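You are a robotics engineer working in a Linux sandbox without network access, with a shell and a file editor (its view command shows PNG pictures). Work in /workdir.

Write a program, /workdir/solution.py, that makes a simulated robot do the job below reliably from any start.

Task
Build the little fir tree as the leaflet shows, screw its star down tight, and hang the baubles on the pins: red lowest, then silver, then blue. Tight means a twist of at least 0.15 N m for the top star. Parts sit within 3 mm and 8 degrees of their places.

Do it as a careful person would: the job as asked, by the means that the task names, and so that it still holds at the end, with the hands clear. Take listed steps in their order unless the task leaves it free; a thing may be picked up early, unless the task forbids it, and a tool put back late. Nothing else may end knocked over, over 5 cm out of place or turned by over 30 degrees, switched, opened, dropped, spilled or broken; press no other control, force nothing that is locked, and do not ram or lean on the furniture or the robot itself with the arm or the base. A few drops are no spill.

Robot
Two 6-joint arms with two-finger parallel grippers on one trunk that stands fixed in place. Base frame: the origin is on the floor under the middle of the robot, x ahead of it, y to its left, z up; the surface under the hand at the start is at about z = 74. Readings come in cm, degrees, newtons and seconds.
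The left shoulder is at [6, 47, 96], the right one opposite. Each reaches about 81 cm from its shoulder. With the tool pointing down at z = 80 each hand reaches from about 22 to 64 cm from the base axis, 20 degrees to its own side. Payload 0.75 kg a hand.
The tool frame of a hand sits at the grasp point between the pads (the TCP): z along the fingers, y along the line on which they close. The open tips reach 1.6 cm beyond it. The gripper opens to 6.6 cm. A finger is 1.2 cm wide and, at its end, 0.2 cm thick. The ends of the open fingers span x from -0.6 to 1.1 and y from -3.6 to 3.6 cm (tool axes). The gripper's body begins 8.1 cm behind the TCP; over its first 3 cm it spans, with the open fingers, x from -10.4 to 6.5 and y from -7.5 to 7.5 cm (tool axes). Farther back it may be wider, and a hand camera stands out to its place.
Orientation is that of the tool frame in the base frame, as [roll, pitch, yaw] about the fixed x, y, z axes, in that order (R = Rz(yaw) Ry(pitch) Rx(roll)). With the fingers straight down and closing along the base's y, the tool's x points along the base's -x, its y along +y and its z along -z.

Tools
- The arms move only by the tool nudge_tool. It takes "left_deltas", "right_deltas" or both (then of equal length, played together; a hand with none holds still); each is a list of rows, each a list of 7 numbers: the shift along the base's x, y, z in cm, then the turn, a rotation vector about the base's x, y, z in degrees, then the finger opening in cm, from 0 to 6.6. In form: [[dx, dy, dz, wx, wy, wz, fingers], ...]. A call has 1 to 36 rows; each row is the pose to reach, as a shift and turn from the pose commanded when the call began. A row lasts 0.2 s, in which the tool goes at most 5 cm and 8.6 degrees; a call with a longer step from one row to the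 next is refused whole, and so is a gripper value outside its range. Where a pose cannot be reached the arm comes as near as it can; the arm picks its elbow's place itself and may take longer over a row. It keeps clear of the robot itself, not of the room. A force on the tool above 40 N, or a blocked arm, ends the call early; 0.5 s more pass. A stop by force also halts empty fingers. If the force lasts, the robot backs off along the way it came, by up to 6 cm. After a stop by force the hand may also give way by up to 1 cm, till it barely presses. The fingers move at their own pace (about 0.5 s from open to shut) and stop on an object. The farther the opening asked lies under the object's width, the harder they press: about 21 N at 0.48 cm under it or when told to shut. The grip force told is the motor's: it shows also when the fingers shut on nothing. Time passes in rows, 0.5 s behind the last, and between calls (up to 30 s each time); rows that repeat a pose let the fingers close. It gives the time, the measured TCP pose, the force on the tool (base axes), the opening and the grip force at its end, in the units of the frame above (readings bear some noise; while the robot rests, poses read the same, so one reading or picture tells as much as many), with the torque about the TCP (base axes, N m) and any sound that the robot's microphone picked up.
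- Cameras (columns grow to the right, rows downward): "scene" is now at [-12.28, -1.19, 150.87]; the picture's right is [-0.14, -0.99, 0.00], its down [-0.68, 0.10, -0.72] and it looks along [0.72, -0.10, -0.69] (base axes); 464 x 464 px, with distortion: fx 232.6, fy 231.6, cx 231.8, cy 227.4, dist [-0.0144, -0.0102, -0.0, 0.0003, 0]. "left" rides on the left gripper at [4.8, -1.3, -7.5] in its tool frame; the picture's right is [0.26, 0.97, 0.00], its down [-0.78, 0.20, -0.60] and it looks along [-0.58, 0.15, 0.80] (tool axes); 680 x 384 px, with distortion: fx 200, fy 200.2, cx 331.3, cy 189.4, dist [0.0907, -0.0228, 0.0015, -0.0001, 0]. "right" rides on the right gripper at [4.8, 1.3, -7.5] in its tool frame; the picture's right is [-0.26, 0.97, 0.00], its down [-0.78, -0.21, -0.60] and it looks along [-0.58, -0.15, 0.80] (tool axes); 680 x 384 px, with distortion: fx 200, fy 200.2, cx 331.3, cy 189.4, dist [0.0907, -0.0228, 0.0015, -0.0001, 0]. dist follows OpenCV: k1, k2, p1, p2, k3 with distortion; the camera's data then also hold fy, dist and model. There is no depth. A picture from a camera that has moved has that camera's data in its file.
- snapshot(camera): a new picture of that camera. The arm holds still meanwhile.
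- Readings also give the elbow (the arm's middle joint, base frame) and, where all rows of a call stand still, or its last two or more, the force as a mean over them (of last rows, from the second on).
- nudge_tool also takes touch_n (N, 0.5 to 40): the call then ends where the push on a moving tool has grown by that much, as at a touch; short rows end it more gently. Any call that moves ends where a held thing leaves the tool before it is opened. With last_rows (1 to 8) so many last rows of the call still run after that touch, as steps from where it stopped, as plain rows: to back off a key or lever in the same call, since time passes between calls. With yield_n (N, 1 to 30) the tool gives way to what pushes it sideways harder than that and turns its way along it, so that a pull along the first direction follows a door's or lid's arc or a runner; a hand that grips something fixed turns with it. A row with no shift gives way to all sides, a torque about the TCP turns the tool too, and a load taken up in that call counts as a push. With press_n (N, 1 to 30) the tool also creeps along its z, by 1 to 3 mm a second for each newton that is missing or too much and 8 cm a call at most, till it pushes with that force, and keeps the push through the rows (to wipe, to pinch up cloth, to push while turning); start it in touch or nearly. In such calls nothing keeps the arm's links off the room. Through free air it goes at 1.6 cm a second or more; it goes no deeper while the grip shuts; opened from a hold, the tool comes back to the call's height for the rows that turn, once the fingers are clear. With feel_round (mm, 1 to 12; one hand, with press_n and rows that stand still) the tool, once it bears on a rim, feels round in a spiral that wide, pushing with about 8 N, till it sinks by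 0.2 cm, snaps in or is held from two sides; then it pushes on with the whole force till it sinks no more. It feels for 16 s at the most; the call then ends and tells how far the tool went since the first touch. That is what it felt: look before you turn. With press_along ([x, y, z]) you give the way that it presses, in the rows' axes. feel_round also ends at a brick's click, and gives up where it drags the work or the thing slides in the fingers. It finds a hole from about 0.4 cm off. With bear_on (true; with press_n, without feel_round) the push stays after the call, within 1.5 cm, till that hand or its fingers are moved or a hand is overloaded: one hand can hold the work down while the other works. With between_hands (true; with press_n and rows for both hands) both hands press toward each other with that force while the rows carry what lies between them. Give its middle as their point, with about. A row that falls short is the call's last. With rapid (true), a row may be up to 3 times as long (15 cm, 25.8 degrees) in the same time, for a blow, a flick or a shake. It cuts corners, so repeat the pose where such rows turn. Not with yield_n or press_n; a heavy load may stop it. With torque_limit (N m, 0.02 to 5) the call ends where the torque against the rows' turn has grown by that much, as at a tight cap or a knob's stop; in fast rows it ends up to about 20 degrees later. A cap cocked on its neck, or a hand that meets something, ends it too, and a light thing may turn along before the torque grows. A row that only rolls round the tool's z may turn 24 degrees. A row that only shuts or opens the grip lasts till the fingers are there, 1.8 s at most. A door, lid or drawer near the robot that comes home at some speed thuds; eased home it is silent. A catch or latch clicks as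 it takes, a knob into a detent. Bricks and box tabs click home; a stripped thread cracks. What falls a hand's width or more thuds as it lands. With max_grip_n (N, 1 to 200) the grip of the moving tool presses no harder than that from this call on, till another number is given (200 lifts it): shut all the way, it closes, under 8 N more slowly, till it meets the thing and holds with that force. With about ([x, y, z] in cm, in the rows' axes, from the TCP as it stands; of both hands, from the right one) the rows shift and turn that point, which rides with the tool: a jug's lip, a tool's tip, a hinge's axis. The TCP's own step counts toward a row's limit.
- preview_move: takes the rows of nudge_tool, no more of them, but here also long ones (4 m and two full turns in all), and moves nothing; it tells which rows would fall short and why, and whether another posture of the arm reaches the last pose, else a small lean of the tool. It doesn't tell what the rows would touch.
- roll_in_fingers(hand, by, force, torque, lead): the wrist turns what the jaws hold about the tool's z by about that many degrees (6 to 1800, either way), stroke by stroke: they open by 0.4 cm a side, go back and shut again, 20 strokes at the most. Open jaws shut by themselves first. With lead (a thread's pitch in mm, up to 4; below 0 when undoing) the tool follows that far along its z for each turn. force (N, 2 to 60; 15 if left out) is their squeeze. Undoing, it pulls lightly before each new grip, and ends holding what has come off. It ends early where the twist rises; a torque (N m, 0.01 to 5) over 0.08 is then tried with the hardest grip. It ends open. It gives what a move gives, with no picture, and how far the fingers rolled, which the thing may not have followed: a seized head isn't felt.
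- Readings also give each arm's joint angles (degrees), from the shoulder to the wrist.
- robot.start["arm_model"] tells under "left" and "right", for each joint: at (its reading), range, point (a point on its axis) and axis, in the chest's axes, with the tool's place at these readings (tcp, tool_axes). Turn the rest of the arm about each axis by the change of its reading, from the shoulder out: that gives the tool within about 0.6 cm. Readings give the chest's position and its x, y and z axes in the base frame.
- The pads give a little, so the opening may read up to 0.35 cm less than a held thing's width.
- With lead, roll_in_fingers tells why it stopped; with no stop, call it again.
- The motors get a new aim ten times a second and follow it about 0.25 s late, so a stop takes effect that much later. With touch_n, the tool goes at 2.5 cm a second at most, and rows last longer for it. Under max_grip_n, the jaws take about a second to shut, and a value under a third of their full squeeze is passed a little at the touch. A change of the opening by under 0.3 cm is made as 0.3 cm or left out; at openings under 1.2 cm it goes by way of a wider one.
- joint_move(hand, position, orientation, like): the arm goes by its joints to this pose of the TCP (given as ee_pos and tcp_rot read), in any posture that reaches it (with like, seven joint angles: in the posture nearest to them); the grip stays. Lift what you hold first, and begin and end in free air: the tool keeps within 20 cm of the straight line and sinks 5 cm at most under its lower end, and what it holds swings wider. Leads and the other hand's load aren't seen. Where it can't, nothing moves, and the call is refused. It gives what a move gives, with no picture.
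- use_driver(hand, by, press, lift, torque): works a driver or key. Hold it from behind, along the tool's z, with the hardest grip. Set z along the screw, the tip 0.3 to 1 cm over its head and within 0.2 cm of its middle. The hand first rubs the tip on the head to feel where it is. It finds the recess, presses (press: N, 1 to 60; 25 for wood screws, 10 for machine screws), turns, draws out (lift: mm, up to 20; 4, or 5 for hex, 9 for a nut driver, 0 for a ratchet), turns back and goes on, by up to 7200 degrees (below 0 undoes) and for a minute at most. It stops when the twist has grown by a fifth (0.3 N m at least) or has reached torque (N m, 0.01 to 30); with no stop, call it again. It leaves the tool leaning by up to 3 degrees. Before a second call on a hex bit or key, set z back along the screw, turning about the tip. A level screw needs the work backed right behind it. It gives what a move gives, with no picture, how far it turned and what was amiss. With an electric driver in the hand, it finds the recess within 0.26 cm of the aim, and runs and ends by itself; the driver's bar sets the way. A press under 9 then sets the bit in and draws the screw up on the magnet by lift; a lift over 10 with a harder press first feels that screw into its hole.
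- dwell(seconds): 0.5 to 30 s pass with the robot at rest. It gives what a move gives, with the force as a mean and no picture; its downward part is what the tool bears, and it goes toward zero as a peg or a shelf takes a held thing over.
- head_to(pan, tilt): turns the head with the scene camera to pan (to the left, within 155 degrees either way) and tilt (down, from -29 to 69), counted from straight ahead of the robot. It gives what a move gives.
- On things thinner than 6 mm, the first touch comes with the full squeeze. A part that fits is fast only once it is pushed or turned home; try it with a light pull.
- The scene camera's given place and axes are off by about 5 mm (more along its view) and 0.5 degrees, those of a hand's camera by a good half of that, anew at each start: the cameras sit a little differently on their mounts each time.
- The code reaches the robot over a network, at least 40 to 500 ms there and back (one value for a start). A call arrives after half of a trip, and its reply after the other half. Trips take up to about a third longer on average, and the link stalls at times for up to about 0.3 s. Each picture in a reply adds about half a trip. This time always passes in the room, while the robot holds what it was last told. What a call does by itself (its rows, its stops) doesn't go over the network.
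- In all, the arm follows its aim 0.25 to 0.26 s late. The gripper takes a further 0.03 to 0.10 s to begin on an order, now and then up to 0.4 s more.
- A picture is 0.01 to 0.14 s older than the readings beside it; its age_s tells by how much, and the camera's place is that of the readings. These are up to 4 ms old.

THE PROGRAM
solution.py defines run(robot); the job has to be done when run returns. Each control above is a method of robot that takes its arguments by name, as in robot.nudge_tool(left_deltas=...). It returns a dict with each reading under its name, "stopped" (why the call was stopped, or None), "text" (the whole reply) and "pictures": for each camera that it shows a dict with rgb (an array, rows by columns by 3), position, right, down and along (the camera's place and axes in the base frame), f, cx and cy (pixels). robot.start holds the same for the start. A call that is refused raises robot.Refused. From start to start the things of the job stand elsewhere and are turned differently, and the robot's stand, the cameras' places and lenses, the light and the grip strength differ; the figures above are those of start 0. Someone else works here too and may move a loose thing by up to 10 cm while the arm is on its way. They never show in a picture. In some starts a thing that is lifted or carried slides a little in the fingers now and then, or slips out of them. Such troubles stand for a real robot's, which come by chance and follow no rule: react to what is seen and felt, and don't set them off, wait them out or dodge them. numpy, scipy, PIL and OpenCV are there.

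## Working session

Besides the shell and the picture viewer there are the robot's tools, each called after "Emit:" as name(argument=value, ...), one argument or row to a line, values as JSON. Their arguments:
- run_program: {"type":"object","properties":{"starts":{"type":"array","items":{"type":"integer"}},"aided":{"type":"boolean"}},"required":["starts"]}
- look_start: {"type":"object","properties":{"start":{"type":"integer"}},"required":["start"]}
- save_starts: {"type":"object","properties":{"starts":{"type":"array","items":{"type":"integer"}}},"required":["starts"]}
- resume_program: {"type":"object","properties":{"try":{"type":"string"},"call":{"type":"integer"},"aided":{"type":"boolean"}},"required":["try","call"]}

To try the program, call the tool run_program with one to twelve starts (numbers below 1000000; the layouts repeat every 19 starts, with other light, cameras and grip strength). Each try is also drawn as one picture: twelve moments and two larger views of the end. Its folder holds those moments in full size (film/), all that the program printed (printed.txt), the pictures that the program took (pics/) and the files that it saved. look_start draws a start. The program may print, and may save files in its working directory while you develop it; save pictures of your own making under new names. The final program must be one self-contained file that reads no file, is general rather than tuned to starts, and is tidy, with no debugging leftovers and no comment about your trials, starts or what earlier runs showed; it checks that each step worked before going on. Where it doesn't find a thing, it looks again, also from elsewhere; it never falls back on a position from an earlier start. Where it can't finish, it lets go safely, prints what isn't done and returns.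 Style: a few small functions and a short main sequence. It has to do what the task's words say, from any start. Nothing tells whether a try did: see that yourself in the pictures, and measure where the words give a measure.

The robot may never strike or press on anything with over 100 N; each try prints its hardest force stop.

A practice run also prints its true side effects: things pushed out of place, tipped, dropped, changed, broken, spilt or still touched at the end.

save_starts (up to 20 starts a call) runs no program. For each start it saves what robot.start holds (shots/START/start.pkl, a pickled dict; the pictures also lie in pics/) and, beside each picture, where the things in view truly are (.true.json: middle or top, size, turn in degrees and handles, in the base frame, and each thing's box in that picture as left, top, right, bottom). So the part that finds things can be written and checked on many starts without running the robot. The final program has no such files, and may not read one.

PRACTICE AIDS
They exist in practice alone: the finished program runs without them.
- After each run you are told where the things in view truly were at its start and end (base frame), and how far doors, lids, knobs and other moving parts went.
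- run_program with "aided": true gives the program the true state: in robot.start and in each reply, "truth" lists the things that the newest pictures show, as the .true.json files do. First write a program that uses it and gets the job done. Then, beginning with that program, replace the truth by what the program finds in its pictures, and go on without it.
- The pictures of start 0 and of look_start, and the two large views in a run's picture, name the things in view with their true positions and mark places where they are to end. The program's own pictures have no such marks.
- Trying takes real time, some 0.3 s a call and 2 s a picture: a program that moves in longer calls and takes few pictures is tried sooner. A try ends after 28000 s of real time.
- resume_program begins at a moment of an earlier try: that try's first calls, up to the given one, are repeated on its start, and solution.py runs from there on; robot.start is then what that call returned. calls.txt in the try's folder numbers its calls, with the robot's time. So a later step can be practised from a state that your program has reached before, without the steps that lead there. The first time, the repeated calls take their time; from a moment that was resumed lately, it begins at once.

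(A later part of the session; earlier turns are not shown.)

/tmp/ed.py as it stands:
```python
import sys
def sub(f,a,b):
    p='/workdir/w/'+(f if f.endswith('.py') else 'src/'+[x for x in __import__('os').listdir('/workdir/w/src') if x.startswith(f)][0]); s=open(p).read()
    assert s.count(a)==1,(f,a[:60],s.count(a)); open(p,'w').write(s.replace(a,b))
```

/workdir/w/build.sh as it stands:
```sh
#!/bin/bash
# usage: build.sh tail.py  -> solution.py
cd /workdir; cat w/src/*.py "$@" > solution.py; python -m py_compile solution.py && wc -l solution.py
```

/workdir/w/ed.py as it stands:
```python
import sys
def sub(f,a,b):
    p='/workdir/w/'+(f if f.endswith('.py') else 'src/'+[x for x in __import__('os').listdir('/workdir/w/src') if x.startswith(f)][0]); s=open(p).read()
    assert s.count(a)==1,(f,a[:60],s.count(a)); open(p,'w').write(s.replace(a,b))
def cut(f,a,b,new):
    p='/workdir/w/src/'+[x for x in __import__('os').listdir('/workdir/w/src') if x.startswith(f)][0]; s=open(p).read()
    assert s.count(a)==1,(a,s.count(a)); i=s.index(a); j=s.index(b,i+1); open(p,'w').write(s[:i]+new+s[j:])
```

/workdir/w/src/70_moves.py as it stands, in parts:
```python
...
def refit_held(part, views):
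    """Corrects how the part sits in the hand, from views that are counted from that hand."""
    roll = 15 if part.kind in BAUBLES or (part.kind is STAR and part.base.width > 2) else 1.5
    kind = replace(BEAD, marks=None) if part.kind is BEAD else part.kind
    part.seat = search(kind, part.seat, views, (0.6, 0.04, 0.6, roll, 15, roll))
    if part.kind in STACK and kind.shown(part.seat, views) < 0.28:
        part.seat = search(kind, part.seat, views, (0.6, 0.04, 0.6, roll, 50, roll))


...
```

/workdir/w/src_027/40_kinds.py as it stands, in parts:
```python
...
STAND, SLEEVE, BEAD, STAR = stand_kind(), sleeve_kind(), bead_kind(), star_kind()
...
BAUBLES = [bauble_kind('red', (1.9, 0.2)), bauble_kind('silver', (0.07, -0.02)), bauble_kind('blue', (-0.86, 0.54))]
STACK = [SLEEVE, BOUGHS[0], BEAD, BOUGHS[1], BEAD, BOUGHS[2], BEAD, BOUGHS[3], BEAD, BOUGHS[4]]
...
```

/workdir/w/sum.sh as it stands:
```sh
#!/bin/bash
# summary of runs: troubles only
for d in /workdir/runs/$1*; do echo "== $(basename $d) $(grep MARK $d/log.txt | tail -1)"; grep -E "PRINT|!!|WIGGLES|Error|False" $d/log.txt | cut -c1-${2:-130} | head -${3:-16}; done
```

View /workdir/w/a.png

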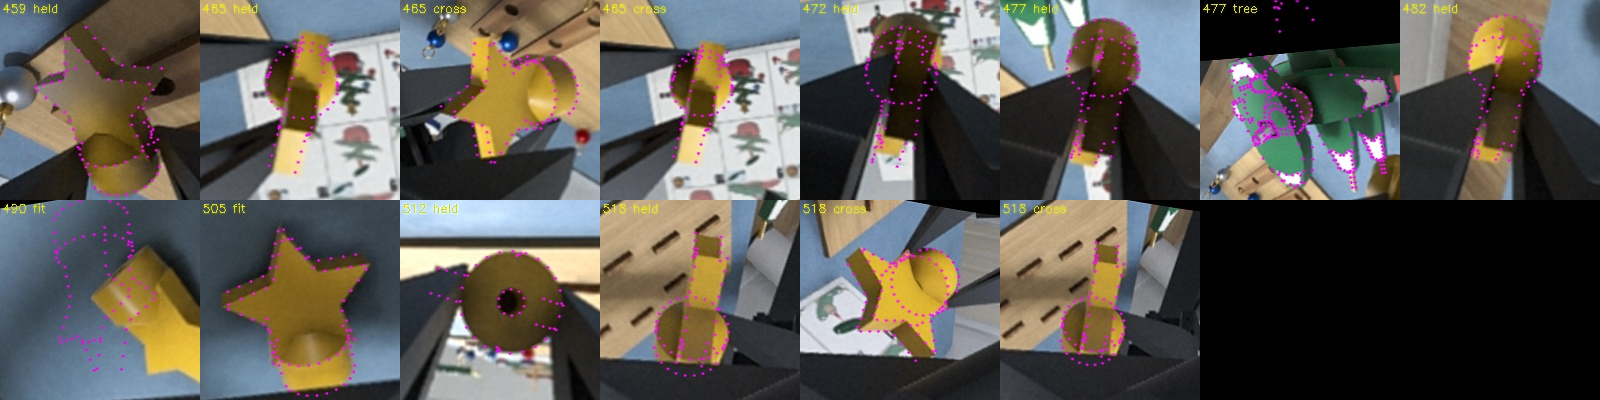

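```bash
cd /workdir; for d in runs/026* runs/027_start5[1678]  runs/027_start59; do echo "== $d"; awk '/closed star .* 0\.[67]/{on=1} /let go star/{if(on) exit} on && /held star|cross|tree|way cost/' $d/log.txt | awk '{$2="";print}' | cut -c1-90 | tr '\n' '|' | cut -c1-700; echo; done
```

```text
== runs/026_start49
432  held star 1 0.11 [ 0.13 -0. 0.16 0.05 0.52 -0.11]|437  held star 2 0.21 [-0.03 0.01 -0.11 -0.14 -0.69 0.14]|437  tree True [0.59 0.59 0.59] [35.82 4.42 73.81] -29.9 [ 0.05 -0.01 -0.03 -0.23]|437  way cost 0.00|439  held star 1 0.05 [-0.02 -0.01 0.14 0.08 0.13 -0.14]|445  held star 3 0.10 [ 0.04 0.01 0.02 -0.06 -1. 0.12]|445  cross [-0.03 0.24 -0.02] 0.64|446  tree True [0.49 0.49 0.49] [35.79 4.46 74. ] -29.2 [-0.02 0.04 0.19 0.71]|

== runs/026_start50
429  held star 1 0.05 [-0.02 0. 0.01 -0.11 -0.75 -0.02]|434  held star 2 0.15 [-0.04 0. -0. -0. -0.04 0.03]|434  tree True [0.59 0.59 0.59] [36.16 5.08 73.79] -29.4 [ 0.21 0.06 -0.12 0.19]|434  way cost 0.00|436  held star 1 0.04 [-0.01 -0. 0.05 0.14 0.78 -0.03]|442  held star 3 0.15 [ 0.04 0. 0.01 -0.04 -0.66 0.16]|442  cross [ 0.11 -0.2 0.13] 0.62|443  tree True [0.59 0.59 0.59] [36.06 4.96 74.02] -30.9 [-0.1 -0.13 0.23 -1.45]|

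== runs/026_start51

== runs/026_start52
476  held star 1 0.06 [-0.08 0. -0.12 0.01 2.12 0.09]|481  held star 2 0.08 [ 0.02 -0. 0.11 0.15 3.57 0.05]|481  tree True [0.56 0.56 0.56] [35.62 4.03 73.93] -29.5 [0.03 0. 0.02 0.17]|481  way cost 0.00|483  held star 1 0.03 [ 0.06 -0.01 0.09 0.23 0.18 -0.05]|489  held star 3 0.05 [ 0.09 -0. -0.06 0.08 -3.36 0.04]|489  cross [ 0.06 -0.04 0.05] 0.59|490  tree True [0.55 0.55 0.55] [35.61 3.99 73.99] -29.9 [-0.01 -0.04 0.05 -0.41]|

== runs/026_start53
450  held star 1 0.05 [-0.05 -0. 0.04 0.02 1.64 -0.05]|455  held star 2 0.18 [-0.05 -0. 0.01 0.16 0.51 0.08]|455  tree True [0.55 0.55 0.55] [36.2 4.47 73.97] -30.2 [ 0.04 -0.07 -0.03 -0.48]|455  way cost 0.00|458  held star 1 0.04 [-0.05 0. -0.08 -0.04 3.55 0.1 ]|464  held star 3 0.57 [ 0.13 0. -0.01 -0. -3.75 0.08]|464  cross [-0.07 -0.07 0. ] 0.68|465  tree True [0.57 0.57 0.57] [36.21 4.41 73.93] -30.5 [ 0.01 -0.06 -0.04 -0.36]|

== runs/026_start54
449  held star 1 0.06 [-0.03 0. -0.08 -0.08 0.68 0.13]|454  held star 2 0.17 [-0.07 -0. 0.06 -0.09 0.24 -0.08]|454  tree True [0.56 0.56 0.56] [36.22 4.33 73.9 ] -30.9 [ 0.11 0.01 0. -0.44]|454  way cost 0.00|456  held star 1 0.02 [ 0.03 -0. 0.01 0.07 1.58 -0.01]|462  held star 3 0.57 [ 0.08 -0. 0.01 0.05 -1.86 -0.03]|462  cross [-0.03 0.03 0.03] 0.66|463  tree True [0.58 0.58 0.58] [36.22 4.36 73.94] -31.3 [-0. 0.03 0.03 -0.35]|

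== runs/026_start55
455  held star 1 0.38 [-0.05 -0. -0.08 0.14 4.41 0.01]|460  held star 2 0.35 [ 0.1 -0. 0.08 -0.22 -3.24 -0.19]|460  tree True [0.61 0.61 0.61] [36.98 4.35 74.01] -21.1 [-0.03 -0.1 -0.04 -0.13]|460  way cost 0.00|463  held star 1 0.23 [-0.05 0.01 -0.11 -0.21 1.22 0.07]|469  held star 3 0.30 [ 0.14 0. 0.01 0.08 -3.66 0.12]|469  cross [-0.06 0.07 0.2 ] 0.69|470  tree True [0.51 0.51 0.51] [36.96 4.46 74.14] -21.0 [-0.02 0.11 0.13 0.14]|

== runs/026_start56

== runs/027_start51
438  held star 1 0.14 [ 0.18 0.01 0.22 -0.16 5.41 0.93]|443  held star 2 0.13 [ 0.06 0.01 -0.08 -0.41 1.29 0.03]|443  tree True [0.6 0.6 0.6] [35.56 5.52 73.8 ] -29.7 [ 0.01 -0.03 -0.05 0. ]|443  way cost 0.00|446  held star 1 0.10 [-0.01 -0.01 0.07 0.04 -0.2 -0.13]|452  held star 3 0.18 [ 0.19 0. -0.03 -0.13 -5.49 0.03]|452  cross [-0.05 -0.08 -0.37] 0.67|453  tree True [0.51 0.51 0.51] [35.56 5.57 73.57] -29.5 [-0.01 0.04 -0.23 0.16]|

== runs/027_start56
429  held star 1 0.01 [-0.09 0. -0.12 0.02 0.67 0.14]|434  held star 2 0.00 [ 0.05 0.01 -0.16 -0.26 0.16 0.24]|434  tree True [0.57 0.57 0.57] [36.42 4.03 73.82] -29.9 [ 0.1 0.09 -0.03 -0.3 ]|434  way cost 0.00|436  held star 1 0.00 [-0.06 -0. 0.03 0.21 1.13 0. ]|442  held star 3 0.00 [ 0.04 -0.01 0.01 0.09 -0.08 -0.26]|442  cross [ 0.09 -0.06 0.05] 0.62|443  tree True [0.51 0.51 0.51] [36.41 3.9 74.17] -30.1 [-0.01 -0.12 0.34 -0.12]|

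== runs/027_start57
464  held star 1 0.00 [ 0.08 -0.01 0.09 0.16 1.67 -0.1 ]|469  held star 2 0.15 [-0.06 0.01 -0.17 -0.17 -0.01 0.1 ]|469  tree True [0.53 0.53 0.53] [31.29 -0.57 73.98] -31.0 [-0.02 -0.02 0.04 -0.22]|469  way cost 0.00|471  held star 1 0.08 [ 0.02 -0. 0.04 0.2 0.16 -0.03]|478  held star 3 0.46 [ 0.11 0. -0.03 0.16 -3.23 0.32]|478  cross [-0.01 -0.01 -0.21] 0.62|480  tree True [0.59 0.59 0.59] [31.28 -0.64 73.81] -30.6 [-0.01 -0.07 -0.17 0.33]|

== runs/027_start58
430  held star 1 0.10 [ 0.03 0. -0.06 -0.33 0.69 -0.07]|435  held star 2 0.13 [-0.01 0. -0.1 0.16 1.01 0.12]|435  tree True [0.57 0.57 0.57] [36.61 4.52 73.9 ] -30.6 [-0.02 0.03 0. -0.08]|435  way cost 0.00|437  held star 1 0.07 [-0.04 -0. 0. 0.14 1.86 0.03]|443  held star 3 0.47 [0.01 0. 0. 0.06 0.52 0.09]|443  cross [-0.01 0.26 0.07] 0.64|444  tree True [0.57 0.57 0.57] [36.58 4.54 74.13] -30.3 [-0.03 0.02 0.23 0.27]|

== runs/027_start59
440  held star 1 0.06 [-0. -0. -0.05 0.1 0.64 0.03]|445  held star 2 0.11 [-0.06 -0. -0.04 0.17 0.63 -0. ]|445  tree True [0.56 0.56 0.56] [35.88 5.02 73.91] -30.7 [-0.02 -0.06 0.05 0.1 ]|445  way cost 0.00|447  held star 1 0.07 [-0.03 -0. -0.01 0.06 1.72 -0. ]|453  held star 3 0.56 [ 0.12 -0.01 -0.01 0.07 -1.7 -0.14]|453  cross [ 0.03 0.18 -0.01] 0.63|454  tree True [0.52 0.52 0.52] [35.88 5.14 73.89] -30.8 [-0. 0.12 -0.02 -0.19]|
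```

```bash
cd /workdir/w; python - <<'E'
from ed import *
sub('70','''    roll = 15 if part.kind in BAUBLES or (part.kind is STAR and part.base.width > 2) else 1.5
''','''    by_plate = part.kind is STAR and part.base.width < 2
    if by_plate and len(views) < 3:     # the hand's own camera sees it only edge-on
        return
    roll = 1.5 if by_plate or part.kind in STACK else 15
''')
E
cd ..; w/build.sh w/log.py w/x4.py; python -c "import solution"; cat w/x4.py; cat w/simall.sh; export OMP_NUM_THREADS=1 OPENBLAS_NUM_THREADS=1; timeout 500 w/simall.sh 3 7 2>&1 | tail -12
```

```text
2265 solution.py
run=guarded(run)
#!/bin/bash
export OMP_NUM_THREADS=1 OPENBLAS_NUM_THREADS=1; cd /workdir
for s in "$@"; do rm -rf /tmp/s$s; done
echo "$@" | tr ' ' '\n' | xargs -P2 -I{} python w/sim.py {} >/dev/null
for s in "$@"; do echo "== $s: handovers $(grep -c handover /tmp/s$s/log.txt) $(grep MARK /tmp/s$s/log.txt | tail -1 | cut -d' ' -f1,2,4-)"; grep "PRINT\|Error" /tmp/s$s/log.txt | grep -v "is built" | cut -c1-110 | head -4; done
== 3: handovers 1 803 1882s 25 decorate blue bauble cpu 97
== 7: handovers 1 824 1937s 25 decorate blue bauble cpu 101
```

```bash
cd /workdir; wc -l solution.py; ls runs | tail -12
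```

```text
2265 solution.py
026_start53
026_start54
026_start55
026_start56
027_start38
027_start51
027_start53
027_start56
027_start57
027_start58
027_start59
027_start62
```

Emit:
run_program(
  starts=[53,62,58,59,63,64,65,66],
)

```text
start 53: the program ran to its end; ended at 2068 s after 892 calls; force stops 0; side effects: none; picture: runs/028_start53/film.png
truly, at the start (base frame, cm): tree stand middle [52.7, 4.3, 83.9], turned -55.0 degrees; trunk sleeve middle [49.6, -26.7, 76.1], turned 49.0 degrees; longest bough middle [42.9, 29.2, 76.2], turned -89.0 degrees; spacer bead middle [30.2, -27.7, 75.7], turned 114.0 degrees; long bough middle [58.7, 37.6, 75.1], turned 96.0 degrees; spacer bead middle [44.3, -28.2, 75.7], turned -168.0 degrees; medium bough middle [37.4, 29.1, 76.2], turned -89.0 degrees; spacer bead middle [40.7, -41.4, 75.7], turned 131.0 degrees; short bough middle [48.4, 29.3, 76.1], turned -89.0 degrees; spacer bead middle [43.8, -34.1, 75.7], turned 132.0 degrees; shortest bough middle [31.9, 29.0, 76.1], turned -89.0 degrees; red ring bauble middle [58.4, -30.1, 77.1], turned 45.0 degrees; red ring bauble middle [51.6, -38.5, 77.1], turned -96.0 degrees; silver ring bauble middle [35.6, -38.6, 77.1], turned -144.0 degrees; silver ring bauble middle [50.8, -18.3, 77.1], turned 48.0 degrees; blue ring bauble middle [43.1, -13.1, 74.9], turned 66.0 degrees
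truly, at the end (base frame, cm): tree stand middle [37.3, 5.1, 83.9], turned 115.0 degrees; trunk sleeve middle [37.3, 5.1, 79.3], turned -73.0 degrees; longest bough middle [37.3, 5.1, 81.2], turned 116.0 degrees; spacer bead middle [37.3, 5.1, 82.5], turned -118.0 degrees; long bough middle [37.3, 5.1, 84.0], turned 25.0 degrees; spacer bead middle [37.3, 5.1, 85.3], turned 107.0 degrees; medium bough middle [37.3, 5.1, 86.8], turned 114.0 degrees; spacer bead middle [37.3, 5.1, 90.9], turned 161.0 degrees; short bough middle [37.3, 5.1, 89.5], turned 22.0 degrees; spacer bead middle [37.2, 5.1, 88.1], turned 132.0 degrees; shortest bough middle [37.3, 5.1, 92.3], turned 110.0 degrees; red ring bauble middle [32.7, 14.6, 79.2], turned -64.0 degrees; red ring bauble middle [41.9, -4.4, 79.2], turned 116.0 degrees; silver ring bauble middle [29.1, 1.3, 82.0], turned 25.0 degrees; blue ring bauble middle [34.3, 11.9, 84.8], turned 114.0 degrees; blue ring bauble middle [40.4, -1.8, 84.9], turned 104.0 degrees

start 62: the program ran to its end; ended at 2389 s after 949 calls; force stops 0; side effects: none; picture: runs/028_start62/film.png
truly, at the start (base frame, cm): tree stand middle [44.6, 3.1, 83.9], turned 85.0 degrees; trunk sleeve middle [31.3, -33.3, 76.1], turned -1.0 degrees; longest bough middle [43.2, 33.0, 76.2], turned -90.0 degrees; spacer bead middle [53.2, -31.0, 75.7], turned -14.0 degrees; long bough middle [58.8, 36.9, 75.3], turned 69.0 degrees; spacer bead middle [57.9, -44.7, 75.7], turned -53.0 degrees; medium bough middle [37.7, 33.0, 76.2], turned -90.0 degrees; spacer bead middle [45.7, -44.7, 75.7], turned -60.0 degrees; short bough middle [48.7, 33.0, 76.1], turned -90.0 degrees; spacer bead middle [51.9, -37.5, 75.7], turned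 -98.0 degrees; shortest bough middle [32.2, 33.0, 76.1], turned -90.0 degrees; red ring bauble middle [65.0, -34.3, 74.9], turned -8.0 degrees; red ring bauble middle [45.6, -37.3, 77.1], turned 31.0 degrees; silver ring bauble middle [54.2, -24.7, 77.1], turned 13.0 degrees; silver ring bauble middle [64.7, -26.4, 75.1], turned 93.0 degrees; blue ring bauble middle [39.5, -25.8, 76.1], turned 88.0 degrees
truly, at the end (base frame, cm): tree stand middle [34.2, 5.4, 83.9], turned 37.0 degrees; trunk sleeve middle [34.2, 5.4, 79.3], turned 20.0 degrees; longest bough middle [34.2, 5.4, 81.2], turned 127.0 degrees; spacer bead middle [34.2, 5.4, 85.3], turned 61.0 degrees; long bough middle [34.2, 5.5, 84.0], turned -144.0 degrees; medium bough middle [34.2, 5.4, 86.8], turned -54.0 degrees; short bough middle [34.2, 5.4, 89.5], turned 35.0 degrees; spacer bead middle [34.1, 5.4, 82.5], turned 49.0 degrees; shortest bough middle [34.2, 5.4, 92.3], turned -57.0 degrees; red ring bauble middle [27.7, 14.2, 79.3], turned 148.0 degrees; red ring bauble middle [40.5, -3.1, 79.3], turned 127.0 degrees; silver ring bauble middle [41.4, 10.8, 82.0], turned -144.0 degrees; silver ring bauble middle [26.7, -0.1, 82.1], turned -162.0 degrees; blue ring bauble middle [38.5, -0.5, 84.8], turned -54.0 degrees; blue ring bauble middle [29.6, 11.7, 84.9], turned -80.0 degrees; top star middle [34.2, 5.4, 95.3], turned -154.0 degrees

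start 58: the program ran to its end; ended at 2138 s after 880 calls; force stops 0; side effects: none; picture: runs/028_start58/film.png
truly, at the start (base frame, cm): tree stand middle [43.0, 5.2, 83.9], turned -147.0 degrees; trunk sleeve middle [60.7, -26.6, 75.7], turned -78.0 degrees; longest bough middle [43.1, 34.6, 76.2], turned -92.0 degrees; spacer bead middle [52.1, -30.5, 75.7], turned -116.0 degrees; long bough middle [54.1, 34.2, 76.2], turned -92.0 degrees; spacer bead middle [31.4, -22.2, 75.7], turned -89.0 degrees; medium bough middle [37.6, 34.8, 76.2], turned -92.0 degrees; spacer bead middle [50.1, -38.6, 75.7], turned -147.0 degrees; short bough middle [48.6, 34.4, 76.1], turned -92.0 degrees; spacer bead middle [43.2, -39.3, 75.7], turned 41.0 degrees; shortest bough middle [32.1, 35.0, 76.1], turned -92.0 degrees; red ring bauble middle [52.5, -12.9, 75.0], turned 136.0 degrees; red ring bauble middle [30.1, -31.1, 77.1], turned -16.0 degrees; silver ring bauble middle [36.7, -18.1, 77.1], turned 93.0 degrees; silver ring bauble middle [36.0, -42.7, 77.1], turned 73.0 degrees; blue ring bauble middle [36.3, -36.9, 76.5], turned 152.0 degrees
truly, at the end (base frame, cm): tree stand middle [36.4, 6.8, 83.9], turned -152.0 degrees; trunk sleeve middle [36.3, 6.8, 79.3], turned 12.0 degrees; longest bough middle [36.4, 6.7, 81.2], turned 118.0 degrees; long bough middle [36.4, 6.8, 84.0], turned -153.0 degrees; spacer bead middle [36.3, 6.8, 82.5], turned -171.0 degrees; medium bough middle [36.4, 6.8, 86.8], turned 117.0 degrees; short bough middle [36.4, 6.8, 89.5], turned -155.0 degrees; shortest bough middle [36.4, 6.8, 92.3], turned 114.0 degrees; red ring bauble middle [41.4, -2.6, 79.2], turned -62.0 degrees; red ring bauble middle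 [31.4, 16.1, 79.2], turned 118.0 degrees; silver ring bauble middle [28.4, 2.6, 82.0], turned 27.0 degrees; blue ring bauble middle [33.1, 13.4, 84.8], turned -63.0 degrees; blue ring bauble middle [39.7, 0.1, 84.9], turned 117.0 degrees; top star middle [36.4, 6.8, 95.3], turned 11.0 degrees; parts board middle [43.1, 34.6, 74.8], turned -92.0 degrees; parts board middle [44.5, -31.0, 74.8], turned -90.0 degrees

start 59: the program ran to its end; ended at 2020 s after 857 calls; force stops 0; side effects: none; picture: runs/028_start59/film.png
truly, at the start (base frame, cm): tree stand middle [36.2, 5.9, 83.9], turned 58.0 degrees; trunk sleeve middle [57.8, -18.1, 75.8], turned 85.0 degrees; longest bough middle [43.5, 30.8, 76.2], turned -84.0 degrees; spacer bead middle [45.3, -26.8, 75.7], turned -159.0 degrees; long bough middle [54.4, 32.0, 76.2], turned -84.0 degrees; spacer bead middle [44.8, -43.0, 75.7], turned 101.0 degrees; medium bough middle [38.0, 30.2, 76.2], turned -84.0 degrees; spacer bead middle [38.4, -25.4, 75.7], turned 132.0 degrees; short bough middle [48.9, 31.4, 76.1], turned -84.0 degrees; spacer bead middle [60.5, -44.4, 75.3], turned -90.0 degrees; shortest bough middle [32.5, 29.6, 76.1], turned -84.0 degrees; red ring bauble middle [31.8, -26.7, 77.1], turned 38.0 degrees; red ring bauble middle [49.2, -13.9, 75.0], turned -133.0 degrees; silver ring bauble middle [64.1, -37.6, 74.9], turned -177.0 degrees; silver ring bauble middle [41.9, -18.8, 77.1], turned 23.0 degrees; blue ring bauble middle [30.1, -31.6, 77.1], turned -150.0 degrees
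truly, at the end (base frame, cm): tree stand middle [37.1, 5.8, 83.9], turned 29.0 degrees; trunk sleeve middle [37.0, 5.8, 79.3], turned 54.0 degrees; longest bough middle [37.0, 5.8, 81.2], turned -61.0 degrees; spacer bead middle [37.0, 5.8, 85.3], turned -133.0 degrees; long bough middle [37.1, 5.8, 84.0], turned -151.0 degrees; medium bough middle [37.1, 5.8, 86.8], turned -61.0 degrees; spacer bead middle [37.0, 5.8, 82.5], turned 2.0 degrees; short bough middle [37.1, 5.8, 89.5], turned -153.0 degrees; shortest bough middle [37.1, 5.8, 92.3], turned -64.0 degrees; red ring bauble middle [31.9, 15.1, 79.2], turned 119.0 degrees; red ring bauble middle [42.2, -3.4, 79.2], turned 119.0 degrees; silver ring bauble middle [29.2, 1.4, 82.0], turned 29.0 degrees; blue ring bauble middle [33.5, 12.3, 84.9], turned -61.0 degrees; blue ring bauble middle [40.6, -0.7, 84.9], turned 119.0 degrees; top star middle [37.1, 5.8, 95.3], turned -152.0 degrees; parts board middle [43.5, 30.8, 74.8], turned -84.0 degrees

start 63: the program ran to its end; ended at 2379 s after 924 calls; force stops 0; side effects: none; picture: runs/028_start63/film.png
truly, at the start (base frame, cm): tree stand middle [49.3, 3.6, 83.9], turned 36.0 degrees; trunk sleeve middle [48.5, -42.4, 76.1], turned -132.0 degrees; longest bough middle [44.0, 34.3, 76.2], turned -89.0 degrees; spacer bead middle [39.6, -48.2, 74.9], turned 121.0 degrees; long bough middle [59.8, 39.7, 75.1], turned -88.0 degrees; spacer bead middle [37.1, -19.1, 75.7], turned -26.0 degrees; medium bough middle [38.5, 34.2, 76.2], turned -89.0 degrees; spacer bead middle [27.5, -15.3, 74.9], turned -130.0 degrees; short bough middle [49.5, 34.3, 76.1], turned -89.0 degrees; spacer bead middle [58.7, -24.9, 75.7],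 turned 162.0 degrees; shortest bough middle [33.0, 34.1, 76.1], turned -89.0 degrees; red ring bauble middle [36.2, -30.2, 76.1], turned -95.0 degrees; red ring bauble middle [44.2, -29.5, 77.1], turned -90.0 degrees; silver ring bauble middle [26.3, -23.6, 74.9], turned 6.0 degrees; silver ring bauble middle [48.9, -35.6, 77.1], turned -47.0 degrees; blue ring bauble middle [30.4, -30.6, 77.1], turned -135.0 degrees
truly, at the end (base frame, cm): tree stand middle [37.2, 5.1, 83.9], turned -151.0 degrees; trunk sleeve middle [37.2, 5.1, 79.3], turned 133.0 degrees; longest bough middle [37.2, 5.0, 81.2], turned -61.0 degrees; spacer bead middle [37.2, 5.0, 90.9], turned 147.0 degrees; long bough middle [37.2, 5.0, 84.0], turned 29.0 degrees; medium bough middle [37.2, 5.0, 86.8], turned 119.0 degrees; short bough middle [37.2, 5.1, 89.5], turned -153.0 degrees; spacer bead middle [37.2, 5.1, 88.1], turned -30.0 degrees; shortest bough middle [37.2, 5.0, 92.3], turned 115.0 degrees; red ring bauble middle [32.0, 14.3, 79.2], turned -61.0 degrees; red ring bauble middle [42.3, -4.2, 79.2], turned -61.0 degrees; silver ring bauble middle [45.1, 9.4, 82.0], turned -151.0 degrees; silver ring bauble middle [29.3, 0.7, 82.0], turned -151.0 degrees; blue ring bauble middle [33.7, 11.5, 84.8], turned -61.0 degrees; blue ring bauble middle [40.8, -1.4, 84.8], turned 119.0 degrees; top star middle [37.2, 5.1, 95.3], turned 21.0 degrees

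start 64: the program ran to its end; ended at 2937 s after 1140 calls; force stops 0; side effects: none; picture: runs/028_start64/film.png
truly, at the start (base frame, cm): tree stand middle [50.0, -1.7, 83.9], turned -129.0 degrees; trunk sleeve middle [47.0, -18.0, 75.7], turned -107.0 degrees; longest bough middle [43.4, 33.9, 76.2], turned -92.0 degrees; spacer bead middle [28.5, -21.8, 75.7], turned 136.0 degrees; long bough middle [58.1, 41.6, 75.4], turned 91.0 degrees; spacer bead middle [53.2, -17.0, 75.3], turned -2.0 degrees; medium bough middle [37.9, 34.1, 76.2], turned -92.0 degrees; spacer bead middle [40.4, -21.1, 75.7], turned -56.0 degrees; short bough middle [48.9, 33.8, 76.1], turned -92.0 degrees; spacer bead middle [61.7, -28.4, 74.9], turned -145.0 degrees; shortest bough middle [32.4, 34.3, 76.1], turned -92.0 degrees; red ring bauble middle [37.1, -23.0, 76.2], turned -87.0 degrees; red ring bauble middle [48.4, -43.5, 77.1], turned -47.0 degrees; silver ring bauble middle [31.3, -41.9, 77.1], turned -11.0 degrees; silver ring bauble middle [62.8, -34.4, 74.9], turned -12.0 degrees; blue ring bauble middle [37.2, -27.9, 76.4], turned -91.0 degrees
truly, at the end (base frame, cm): tree stand middle [37.3, 6.8, 83.9], turned -153.0 degrees; trunk sleeve middle [37.4, 6.8, 79.3], turned -125.0 degrees; longest bough middle [37.4, 6.8, 81.2], turned -63.0 degrees; spacer bead middle [37.3, 6.8, 85.3], turned 12.0 degrees; long bough middle [37.3, 6.8, 84.0], turned -154.0 degrees; spacer bead middle [37.3, 6.8, 88.1], turned 75.0 degrees; medium bough middle [37.3, 6.8, 86.8], turned -63.0 degrees; spacer bead middle [37.3, 6.8, 82.5], turned 82.0 degrees; short bough middle [37.3, 6.8, 89.5], turned 25.0 degrees; spacer bead middle [37.3,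 6.8, 90.9], turned -175.0 degrees; shortest bough middle [37.4, 6.8, 92.3], turned -66.0 degrees; red ring bauble middle [42.2, -2.6, 79.2], turned 117.0 degrees; red ring bauble middle [32.5, 16.2, 79.2], turned 117.0 degrees; silver ring bauble middle [29.3, 2.9, 82.0], turned -154.0 degrees; blue ring bauble middle [34.0, 13.4, 84.9], turned -63.0 degrees; blue ring bauble middle [40.7, 0.2, 84.9], turned -64.0 degrees

start 65: the program ran to its end; ended at 2446 s after 1015 calls; force stops 0; side effects: none; picture: runs/028_start65/film.png
truly, at the start (base frame, cm): tree stand middle [46.7, -3.4, 83.9], turned -160.0 degrees; trunk sleeve middle [40.5, -43.4, 76.1], turned 99.0 degrees; longest bough middle [44.4, 31.9, 76.2], turned -84.0 degrees; spacer bead middle [52.9, -30.2, 75.7], turned 35.0 degrees; long bough middle [58.4, 38.5, 75.4], turned 113.0 degrees; spacer bead middle [57.3, -30.8, 75.7], turned -2.0 degrees; medium bough middle [38.9, 31.3, 76.2], turned -84.0 degrees; spacer bead middle [59.2, -21.4, 75.7], turned 77.0 degrees; short bough middle [49.9, 32.4, 76.1], turned -84.0 degrees; spacer bead middle [54.7, -15.4, 74.9], turned -79.0 degrees; shortest bough middle [33.5, 30.7, 76.1], turned -84.0 degrees; red ring bauble middle [47.8, -28.0, 75.7], turned -153.0 degrees; red ring bauble middle [35.0, -13.7, 75.1], turned 0.0 degrees; silver ring bauble middle [55.4, -40.5, 77.1], turned 147.0 degrees; silver ring bauble middle [44.3, -14.8, 75.0], turned -125.0 degrees; blue ring bauble middle [32.5, -44.2, 77.1], turned -15.0 degrees
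truly, at the end (base frame, cm): tree stand middle [36.8, 6.2, 83.9], turned -151.0 degrees; trunk sleeve middle [36.8, 6.1, 79.3], turned 95.0 degrees; longest bough middle [36.8, 6.2, 81.2], turned 119.0 degrees; long bough middle [36.8, 6.2, 84.0], turned -151.0 degrees; spacer bead middle [36.8, 6.1, 90.9], turned -85.0 degrees; medium bough middle [36.8, 6.2, 86.8], turned -61.0 degrees; short bough middle [36.8, 6.2, 89.5], turned 27.0 degrees; shortest bough middle [36.8, 6.2, 92.3], turned -65.0 degrees; red ring bauble middle [31.7, 15.5, 79.2], turned -62.0 degrees; silver ring bauble middle [28.9, 1.8, 82.0], turned -151.0 degrees; silver ring bauble middle [44.7, 10.6, 82.0], turned -151.0 degrees; blue ring bauble middle [33.3, 12.7, 84.8], turned 118.0 degrees; top star middle [36.8, 6.2, 95.3], turned 18.0 degrees; parts board middle [45.2, -32.6, 74.8], turned -89.0 degrees; parts board middle [44.4, 31.9, 74.8], turned -84.0 degrees

start 66: the program ran to its end; ended at 2296 s after 944 calls; force stops 0; side effects: none; picture: runs/028_start66/film.png
truly, at the start (base frame, cm): tree stand middle [46.5, 0.8, 83.9], turned -23.0 degrees; trunk sleeve middle [44.0, -12.1, 76.1], turned 84.0 degrees; longest bough middle [47.2, 33.9, 76.2], turned -94.0 degrees; spacer bead middle [45.2, -32.6, 75.7], turned -1.0 degrees; long bough middle [59.4, 30.3, 76.2], turned -99.0 degrees; spacer bead middle [49.9, -30.0, 75.7], turned 113.0 degrees; medium bough middle [41.7, 34.3, 76.2], turned -94.0 degrees; spacer bead middle [61.0, -35.6, 75.7], turned -120.0 degrees; short bough middle [52.7, 33.5, 76.1], turned -94.0 degrees; spacer bead middle [53.1, -12.7, 75.7], turned -80.0 degrees; shortest bough middle [36.3, 34.7, 76.1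], turned -94.0 degrees; red ring bauble middle [56.4, -24.3, 77.1], turned -107.0 degrees; red ring bauble middle [35.0, -21.9, 77.1], turned 41.0 degrees; silver ring bauble middle [61.6, -19.5, 77.1], turned 16.0 degrees; silver ring bauble middle [29.5, -35.4, 74.7], turned -25.0 degrees; blue ring bauble middle [70.6, -35.7, 74.9], turned 16.0 degrees
truly, at the end (base frame, cm): tree stand middle [34.9, 4.6, 83.9], turned 120.0 degrees; trunk sleeve middle [34.9, 4.6, 79.3], turned -51.0 degrees; longest bough middle [34.9, 4.7, 81.2], turned 120.0 degrees; long bough middle [34.9, 4.6, 84.0], turned 29.0 degrees; spacer bead middle [34.9, 4.6, 85.3], turned -68.0 degrees; medium bough middle [34.9, 4.6, 86.8], turned 119.0 degrees; short bough middle [34.9, 4.6, 89.5], turned 28.0 degrees; spacer bead middle [35.0, 4.7, 82.5], turned 47.0 degrees; shortest bough middle [34.9, 4.6, 92.3], turned -64.0 degrees; red ring bauble middle [29.7, 13.8, 79.2], turned 120.0 degrees; silver ring bauble middle [27.1, 0.2, 82.0], turned 29.0 degrees; silver ring bauble middle [42.8, 9.1, 82.0], turned 29.0 degrees; blue ring bauble middle [38.6, -1.9, 84.9], turned -70.0 degrees; blue ring bauble middle [31.3, 11.1, 84.9], turned 119.0 degrees; top star middle [34.9, 4.6, 95.3], turned -170.0 degrees; parts board middle [47.2, 33.9, 74.8], turned -94.0 degrees
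```

```bash
cd /workdir; w/sum.sh 028 170 22; for s in 53 62 58 59 63 64 65 66; do echo $s; tail -n 2 runs/028_start$s/log.txt | cut -c1-200; done
```

```text
== 028_start53 891 2063s MARK 25 decorate blue bauble cpu 278
221 483s PRINT there was no room to pick the long bough up
391 858s   WIGGLES 1 True 16.920645829644847 [-0.03 -0.    0.21]
892 2068s PRINT The tree is built and decorated.
== 028_start58 879 2133s MARK 25 decorate blue bauble cpu 287
880 2138s PRINT The tree is built and decorated.
== 028_start59 856 2015s MARK 25 decorate blue bauble cpu 288
857 2020s PRINT The tree is built and decorated.
== 028_start62 947 2379s MARK 25 decorate blue bauble cpu 303
190 446s PRINT the right hand missed the bead
333 783s   WIGGLES 3 True 17.07999602665594 [-0.06  0.    0.21]
387 913s PRINT no room to place the bead
681 1629s hangs False 0.01 [ 0.37  1.14 -0.01]
690 1658s hangs False 0.00 [ 0.11 -0.03 -0.46]
701 1687s PRINT the red bauble does not hang on its pin
949 2389s PRINT The tree is built and decorated.
== 028_start63 922 2368s MARK 25 decorate blue bauble cpu 302
217 522s PRINT there was no room to pick the long bough up
924 2379s PRINT The tree is built and decorated.
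== 028_start64 1139 2932s MARK 25 decorate blue bauble cpu 359
187 459s   WIGGLES 1 True 16.93099969716061 [-0.16 -0.07  0.03]
313 751s   WIGGLES 1 True 16.81785627726017 [-0.12  0.05  0.02]
485 1151s PRINT the star does not go onto the stud
540 1265s PRINT the star does not go onto the stud
997 2527s hangs False 0.00 [ 0.09  0.16 -0.51]
1005 2547s hangs False 0.01 [ 0.03 -0.08 -0.49]
1015 2572s PRINT the blue bauble does not hang on its pin
1140 2937s PRINT The tree is built and decorated.
== 028_start65 1013 2436s MARK 25 decorate blue bauble cpu 329
125 291s   WIGGLES 2 True 17.000859654740363 [ 0.14 -0.18  0.37]
227 518s PRINT the left hand missed the long bough
248 571s PRINT there was no room to pick the long bough up
299 697s   WIGGLES 1 True 18.67731534979344 [ 0.17 -0.04  0.24]
302 707s   WIGGLES 2 True 17.077315349793444 [ 0.13 -0.05  0.28]
358 827s PRINT no room to place the bead
383 886s   WIGGLES 1 True 16.821666397141392 [0.04 0.06 0.22]
431 990s   !! nudge_tool stopped in row 1 (right hand): the held thing left the tool; the commanded pose is now the measured one []
431 990s PRINT the right arm stopped in row 1 (right hand): the held thing left the tool; the commanded pose is now the measured one
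464 1059s   WIGGLES 1 True 18.636355862799185 [0.11 0.01 0.05]
466 1064s   WIGGLES 1 True 17.036355862799176 [ 0.12 -0.03  0.54]
469 1070s   WIGGLES 2 True 16.136355862799185 [0.19 0.13 0.19]
501 1150s   WIGGLES 4 True 18.49651685786155 [-0.1   0.11 -0.04]
1015 2446s PRINT The tree is built and decorated.
== 028_start66 943 2290s MARK 25 decorate blue bauble cpu 290
223 516s   WIGGLES 4 False 17.050813641418515 [ 0.17 -0.2   1.58]
311 734s refit star False 0.20 [ 43.15 -37.58  75.23] [0. 0. 0. 0. 0. 0.]
416 979s   WIGGLES 2 True 18.485379566880724 [-0.06  0.21  0.03]
757 1759s PRINT no silver bauble was in sight
944 2296s PRINT The tree is built and decorated.
53
891 2063s MARK 25 decorate blue bauble cpu 278
892 2068s PRINT The tree is built and decorated.
62
947 2379s MARK 25 decorate blue bauble cpu 303
949 2389s PRINT The tree is built and decorated.
58
879 2133s MARK 25 decorate blue bauble cpu 287
880 2138s PRINT The tree is built and decorated.
59
856 2015s MARK 25 decorate blue bauble cpu 288
857 2020s PRINT The tree is built and decorated.
63
922 2368s MARK 25 decorate blue bauble cpu 302
924 2379s PRINT The tree is built and decorated.
64
1139 2932s MARK 25 decorate blue bauble cpu 359
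1140 2937s PRINT The tree is built and decorated.
65
1013 2436s MARK 25 decorate blue bauble cpu 329
1015 2446s PRINT The tree is built and decorated.
66
943 2290s MARK 25 decorate blue bauble cpu 290
944 2296s PRINT The tree is built and decorated.
```

View /workdir/runs/028_start62/film.png

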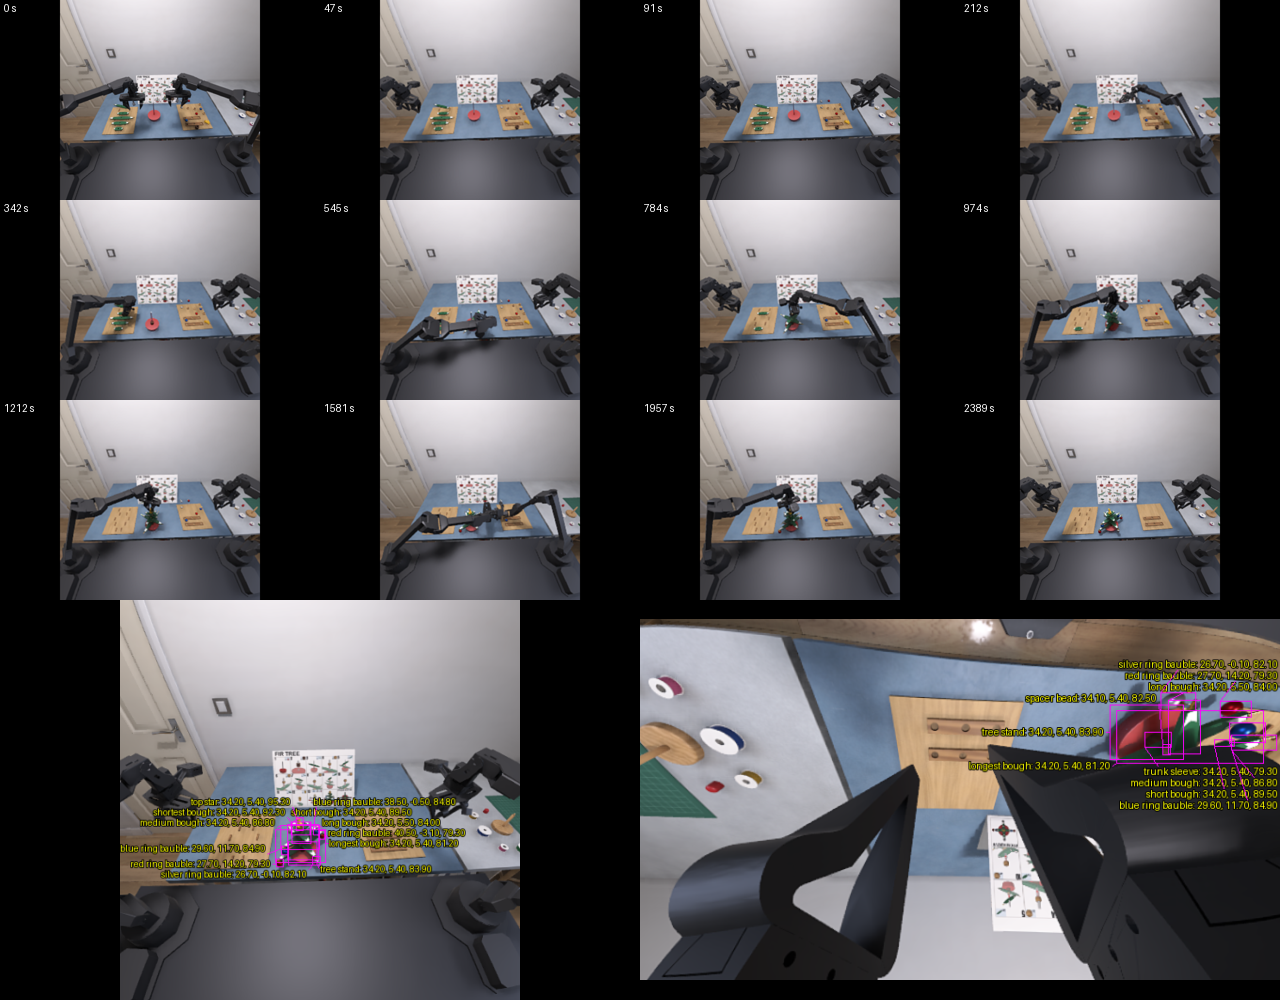

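```bash
cd /workdir; ls runs/028_start62 runs/028_start62/film; cat runs/028_start62/printed.txt | tail -20; wc -l w/src/*.py
```

```text
runs/028_start62:
calls.txt
film
film.png
log.txt
pics
printed.txt
solution.py
states.pkl
tiles.npz

runs/028_start62/film:
00_0s.png
01_47s.png
02_91s.png
03_212s.png
04_342s.png
05_545s.png
06_784s.png
07_974s.png
08_1212s.png
09_1581s.png
10_1957s.png
11_2389s.png
   298 w/src/10_core.py
    67 w/src/15_room.py
   182 w/src/20_view.py
   148 w/src/30_shapes.py
   134 w/src/40_kinds.py
   139 w/src/45_find.py
   129 w/src/50_world.py
   289 w/src/60_plans.py
   394 w/src/70_moves.py
   376 w/src/80_job.py
  2156 total
```

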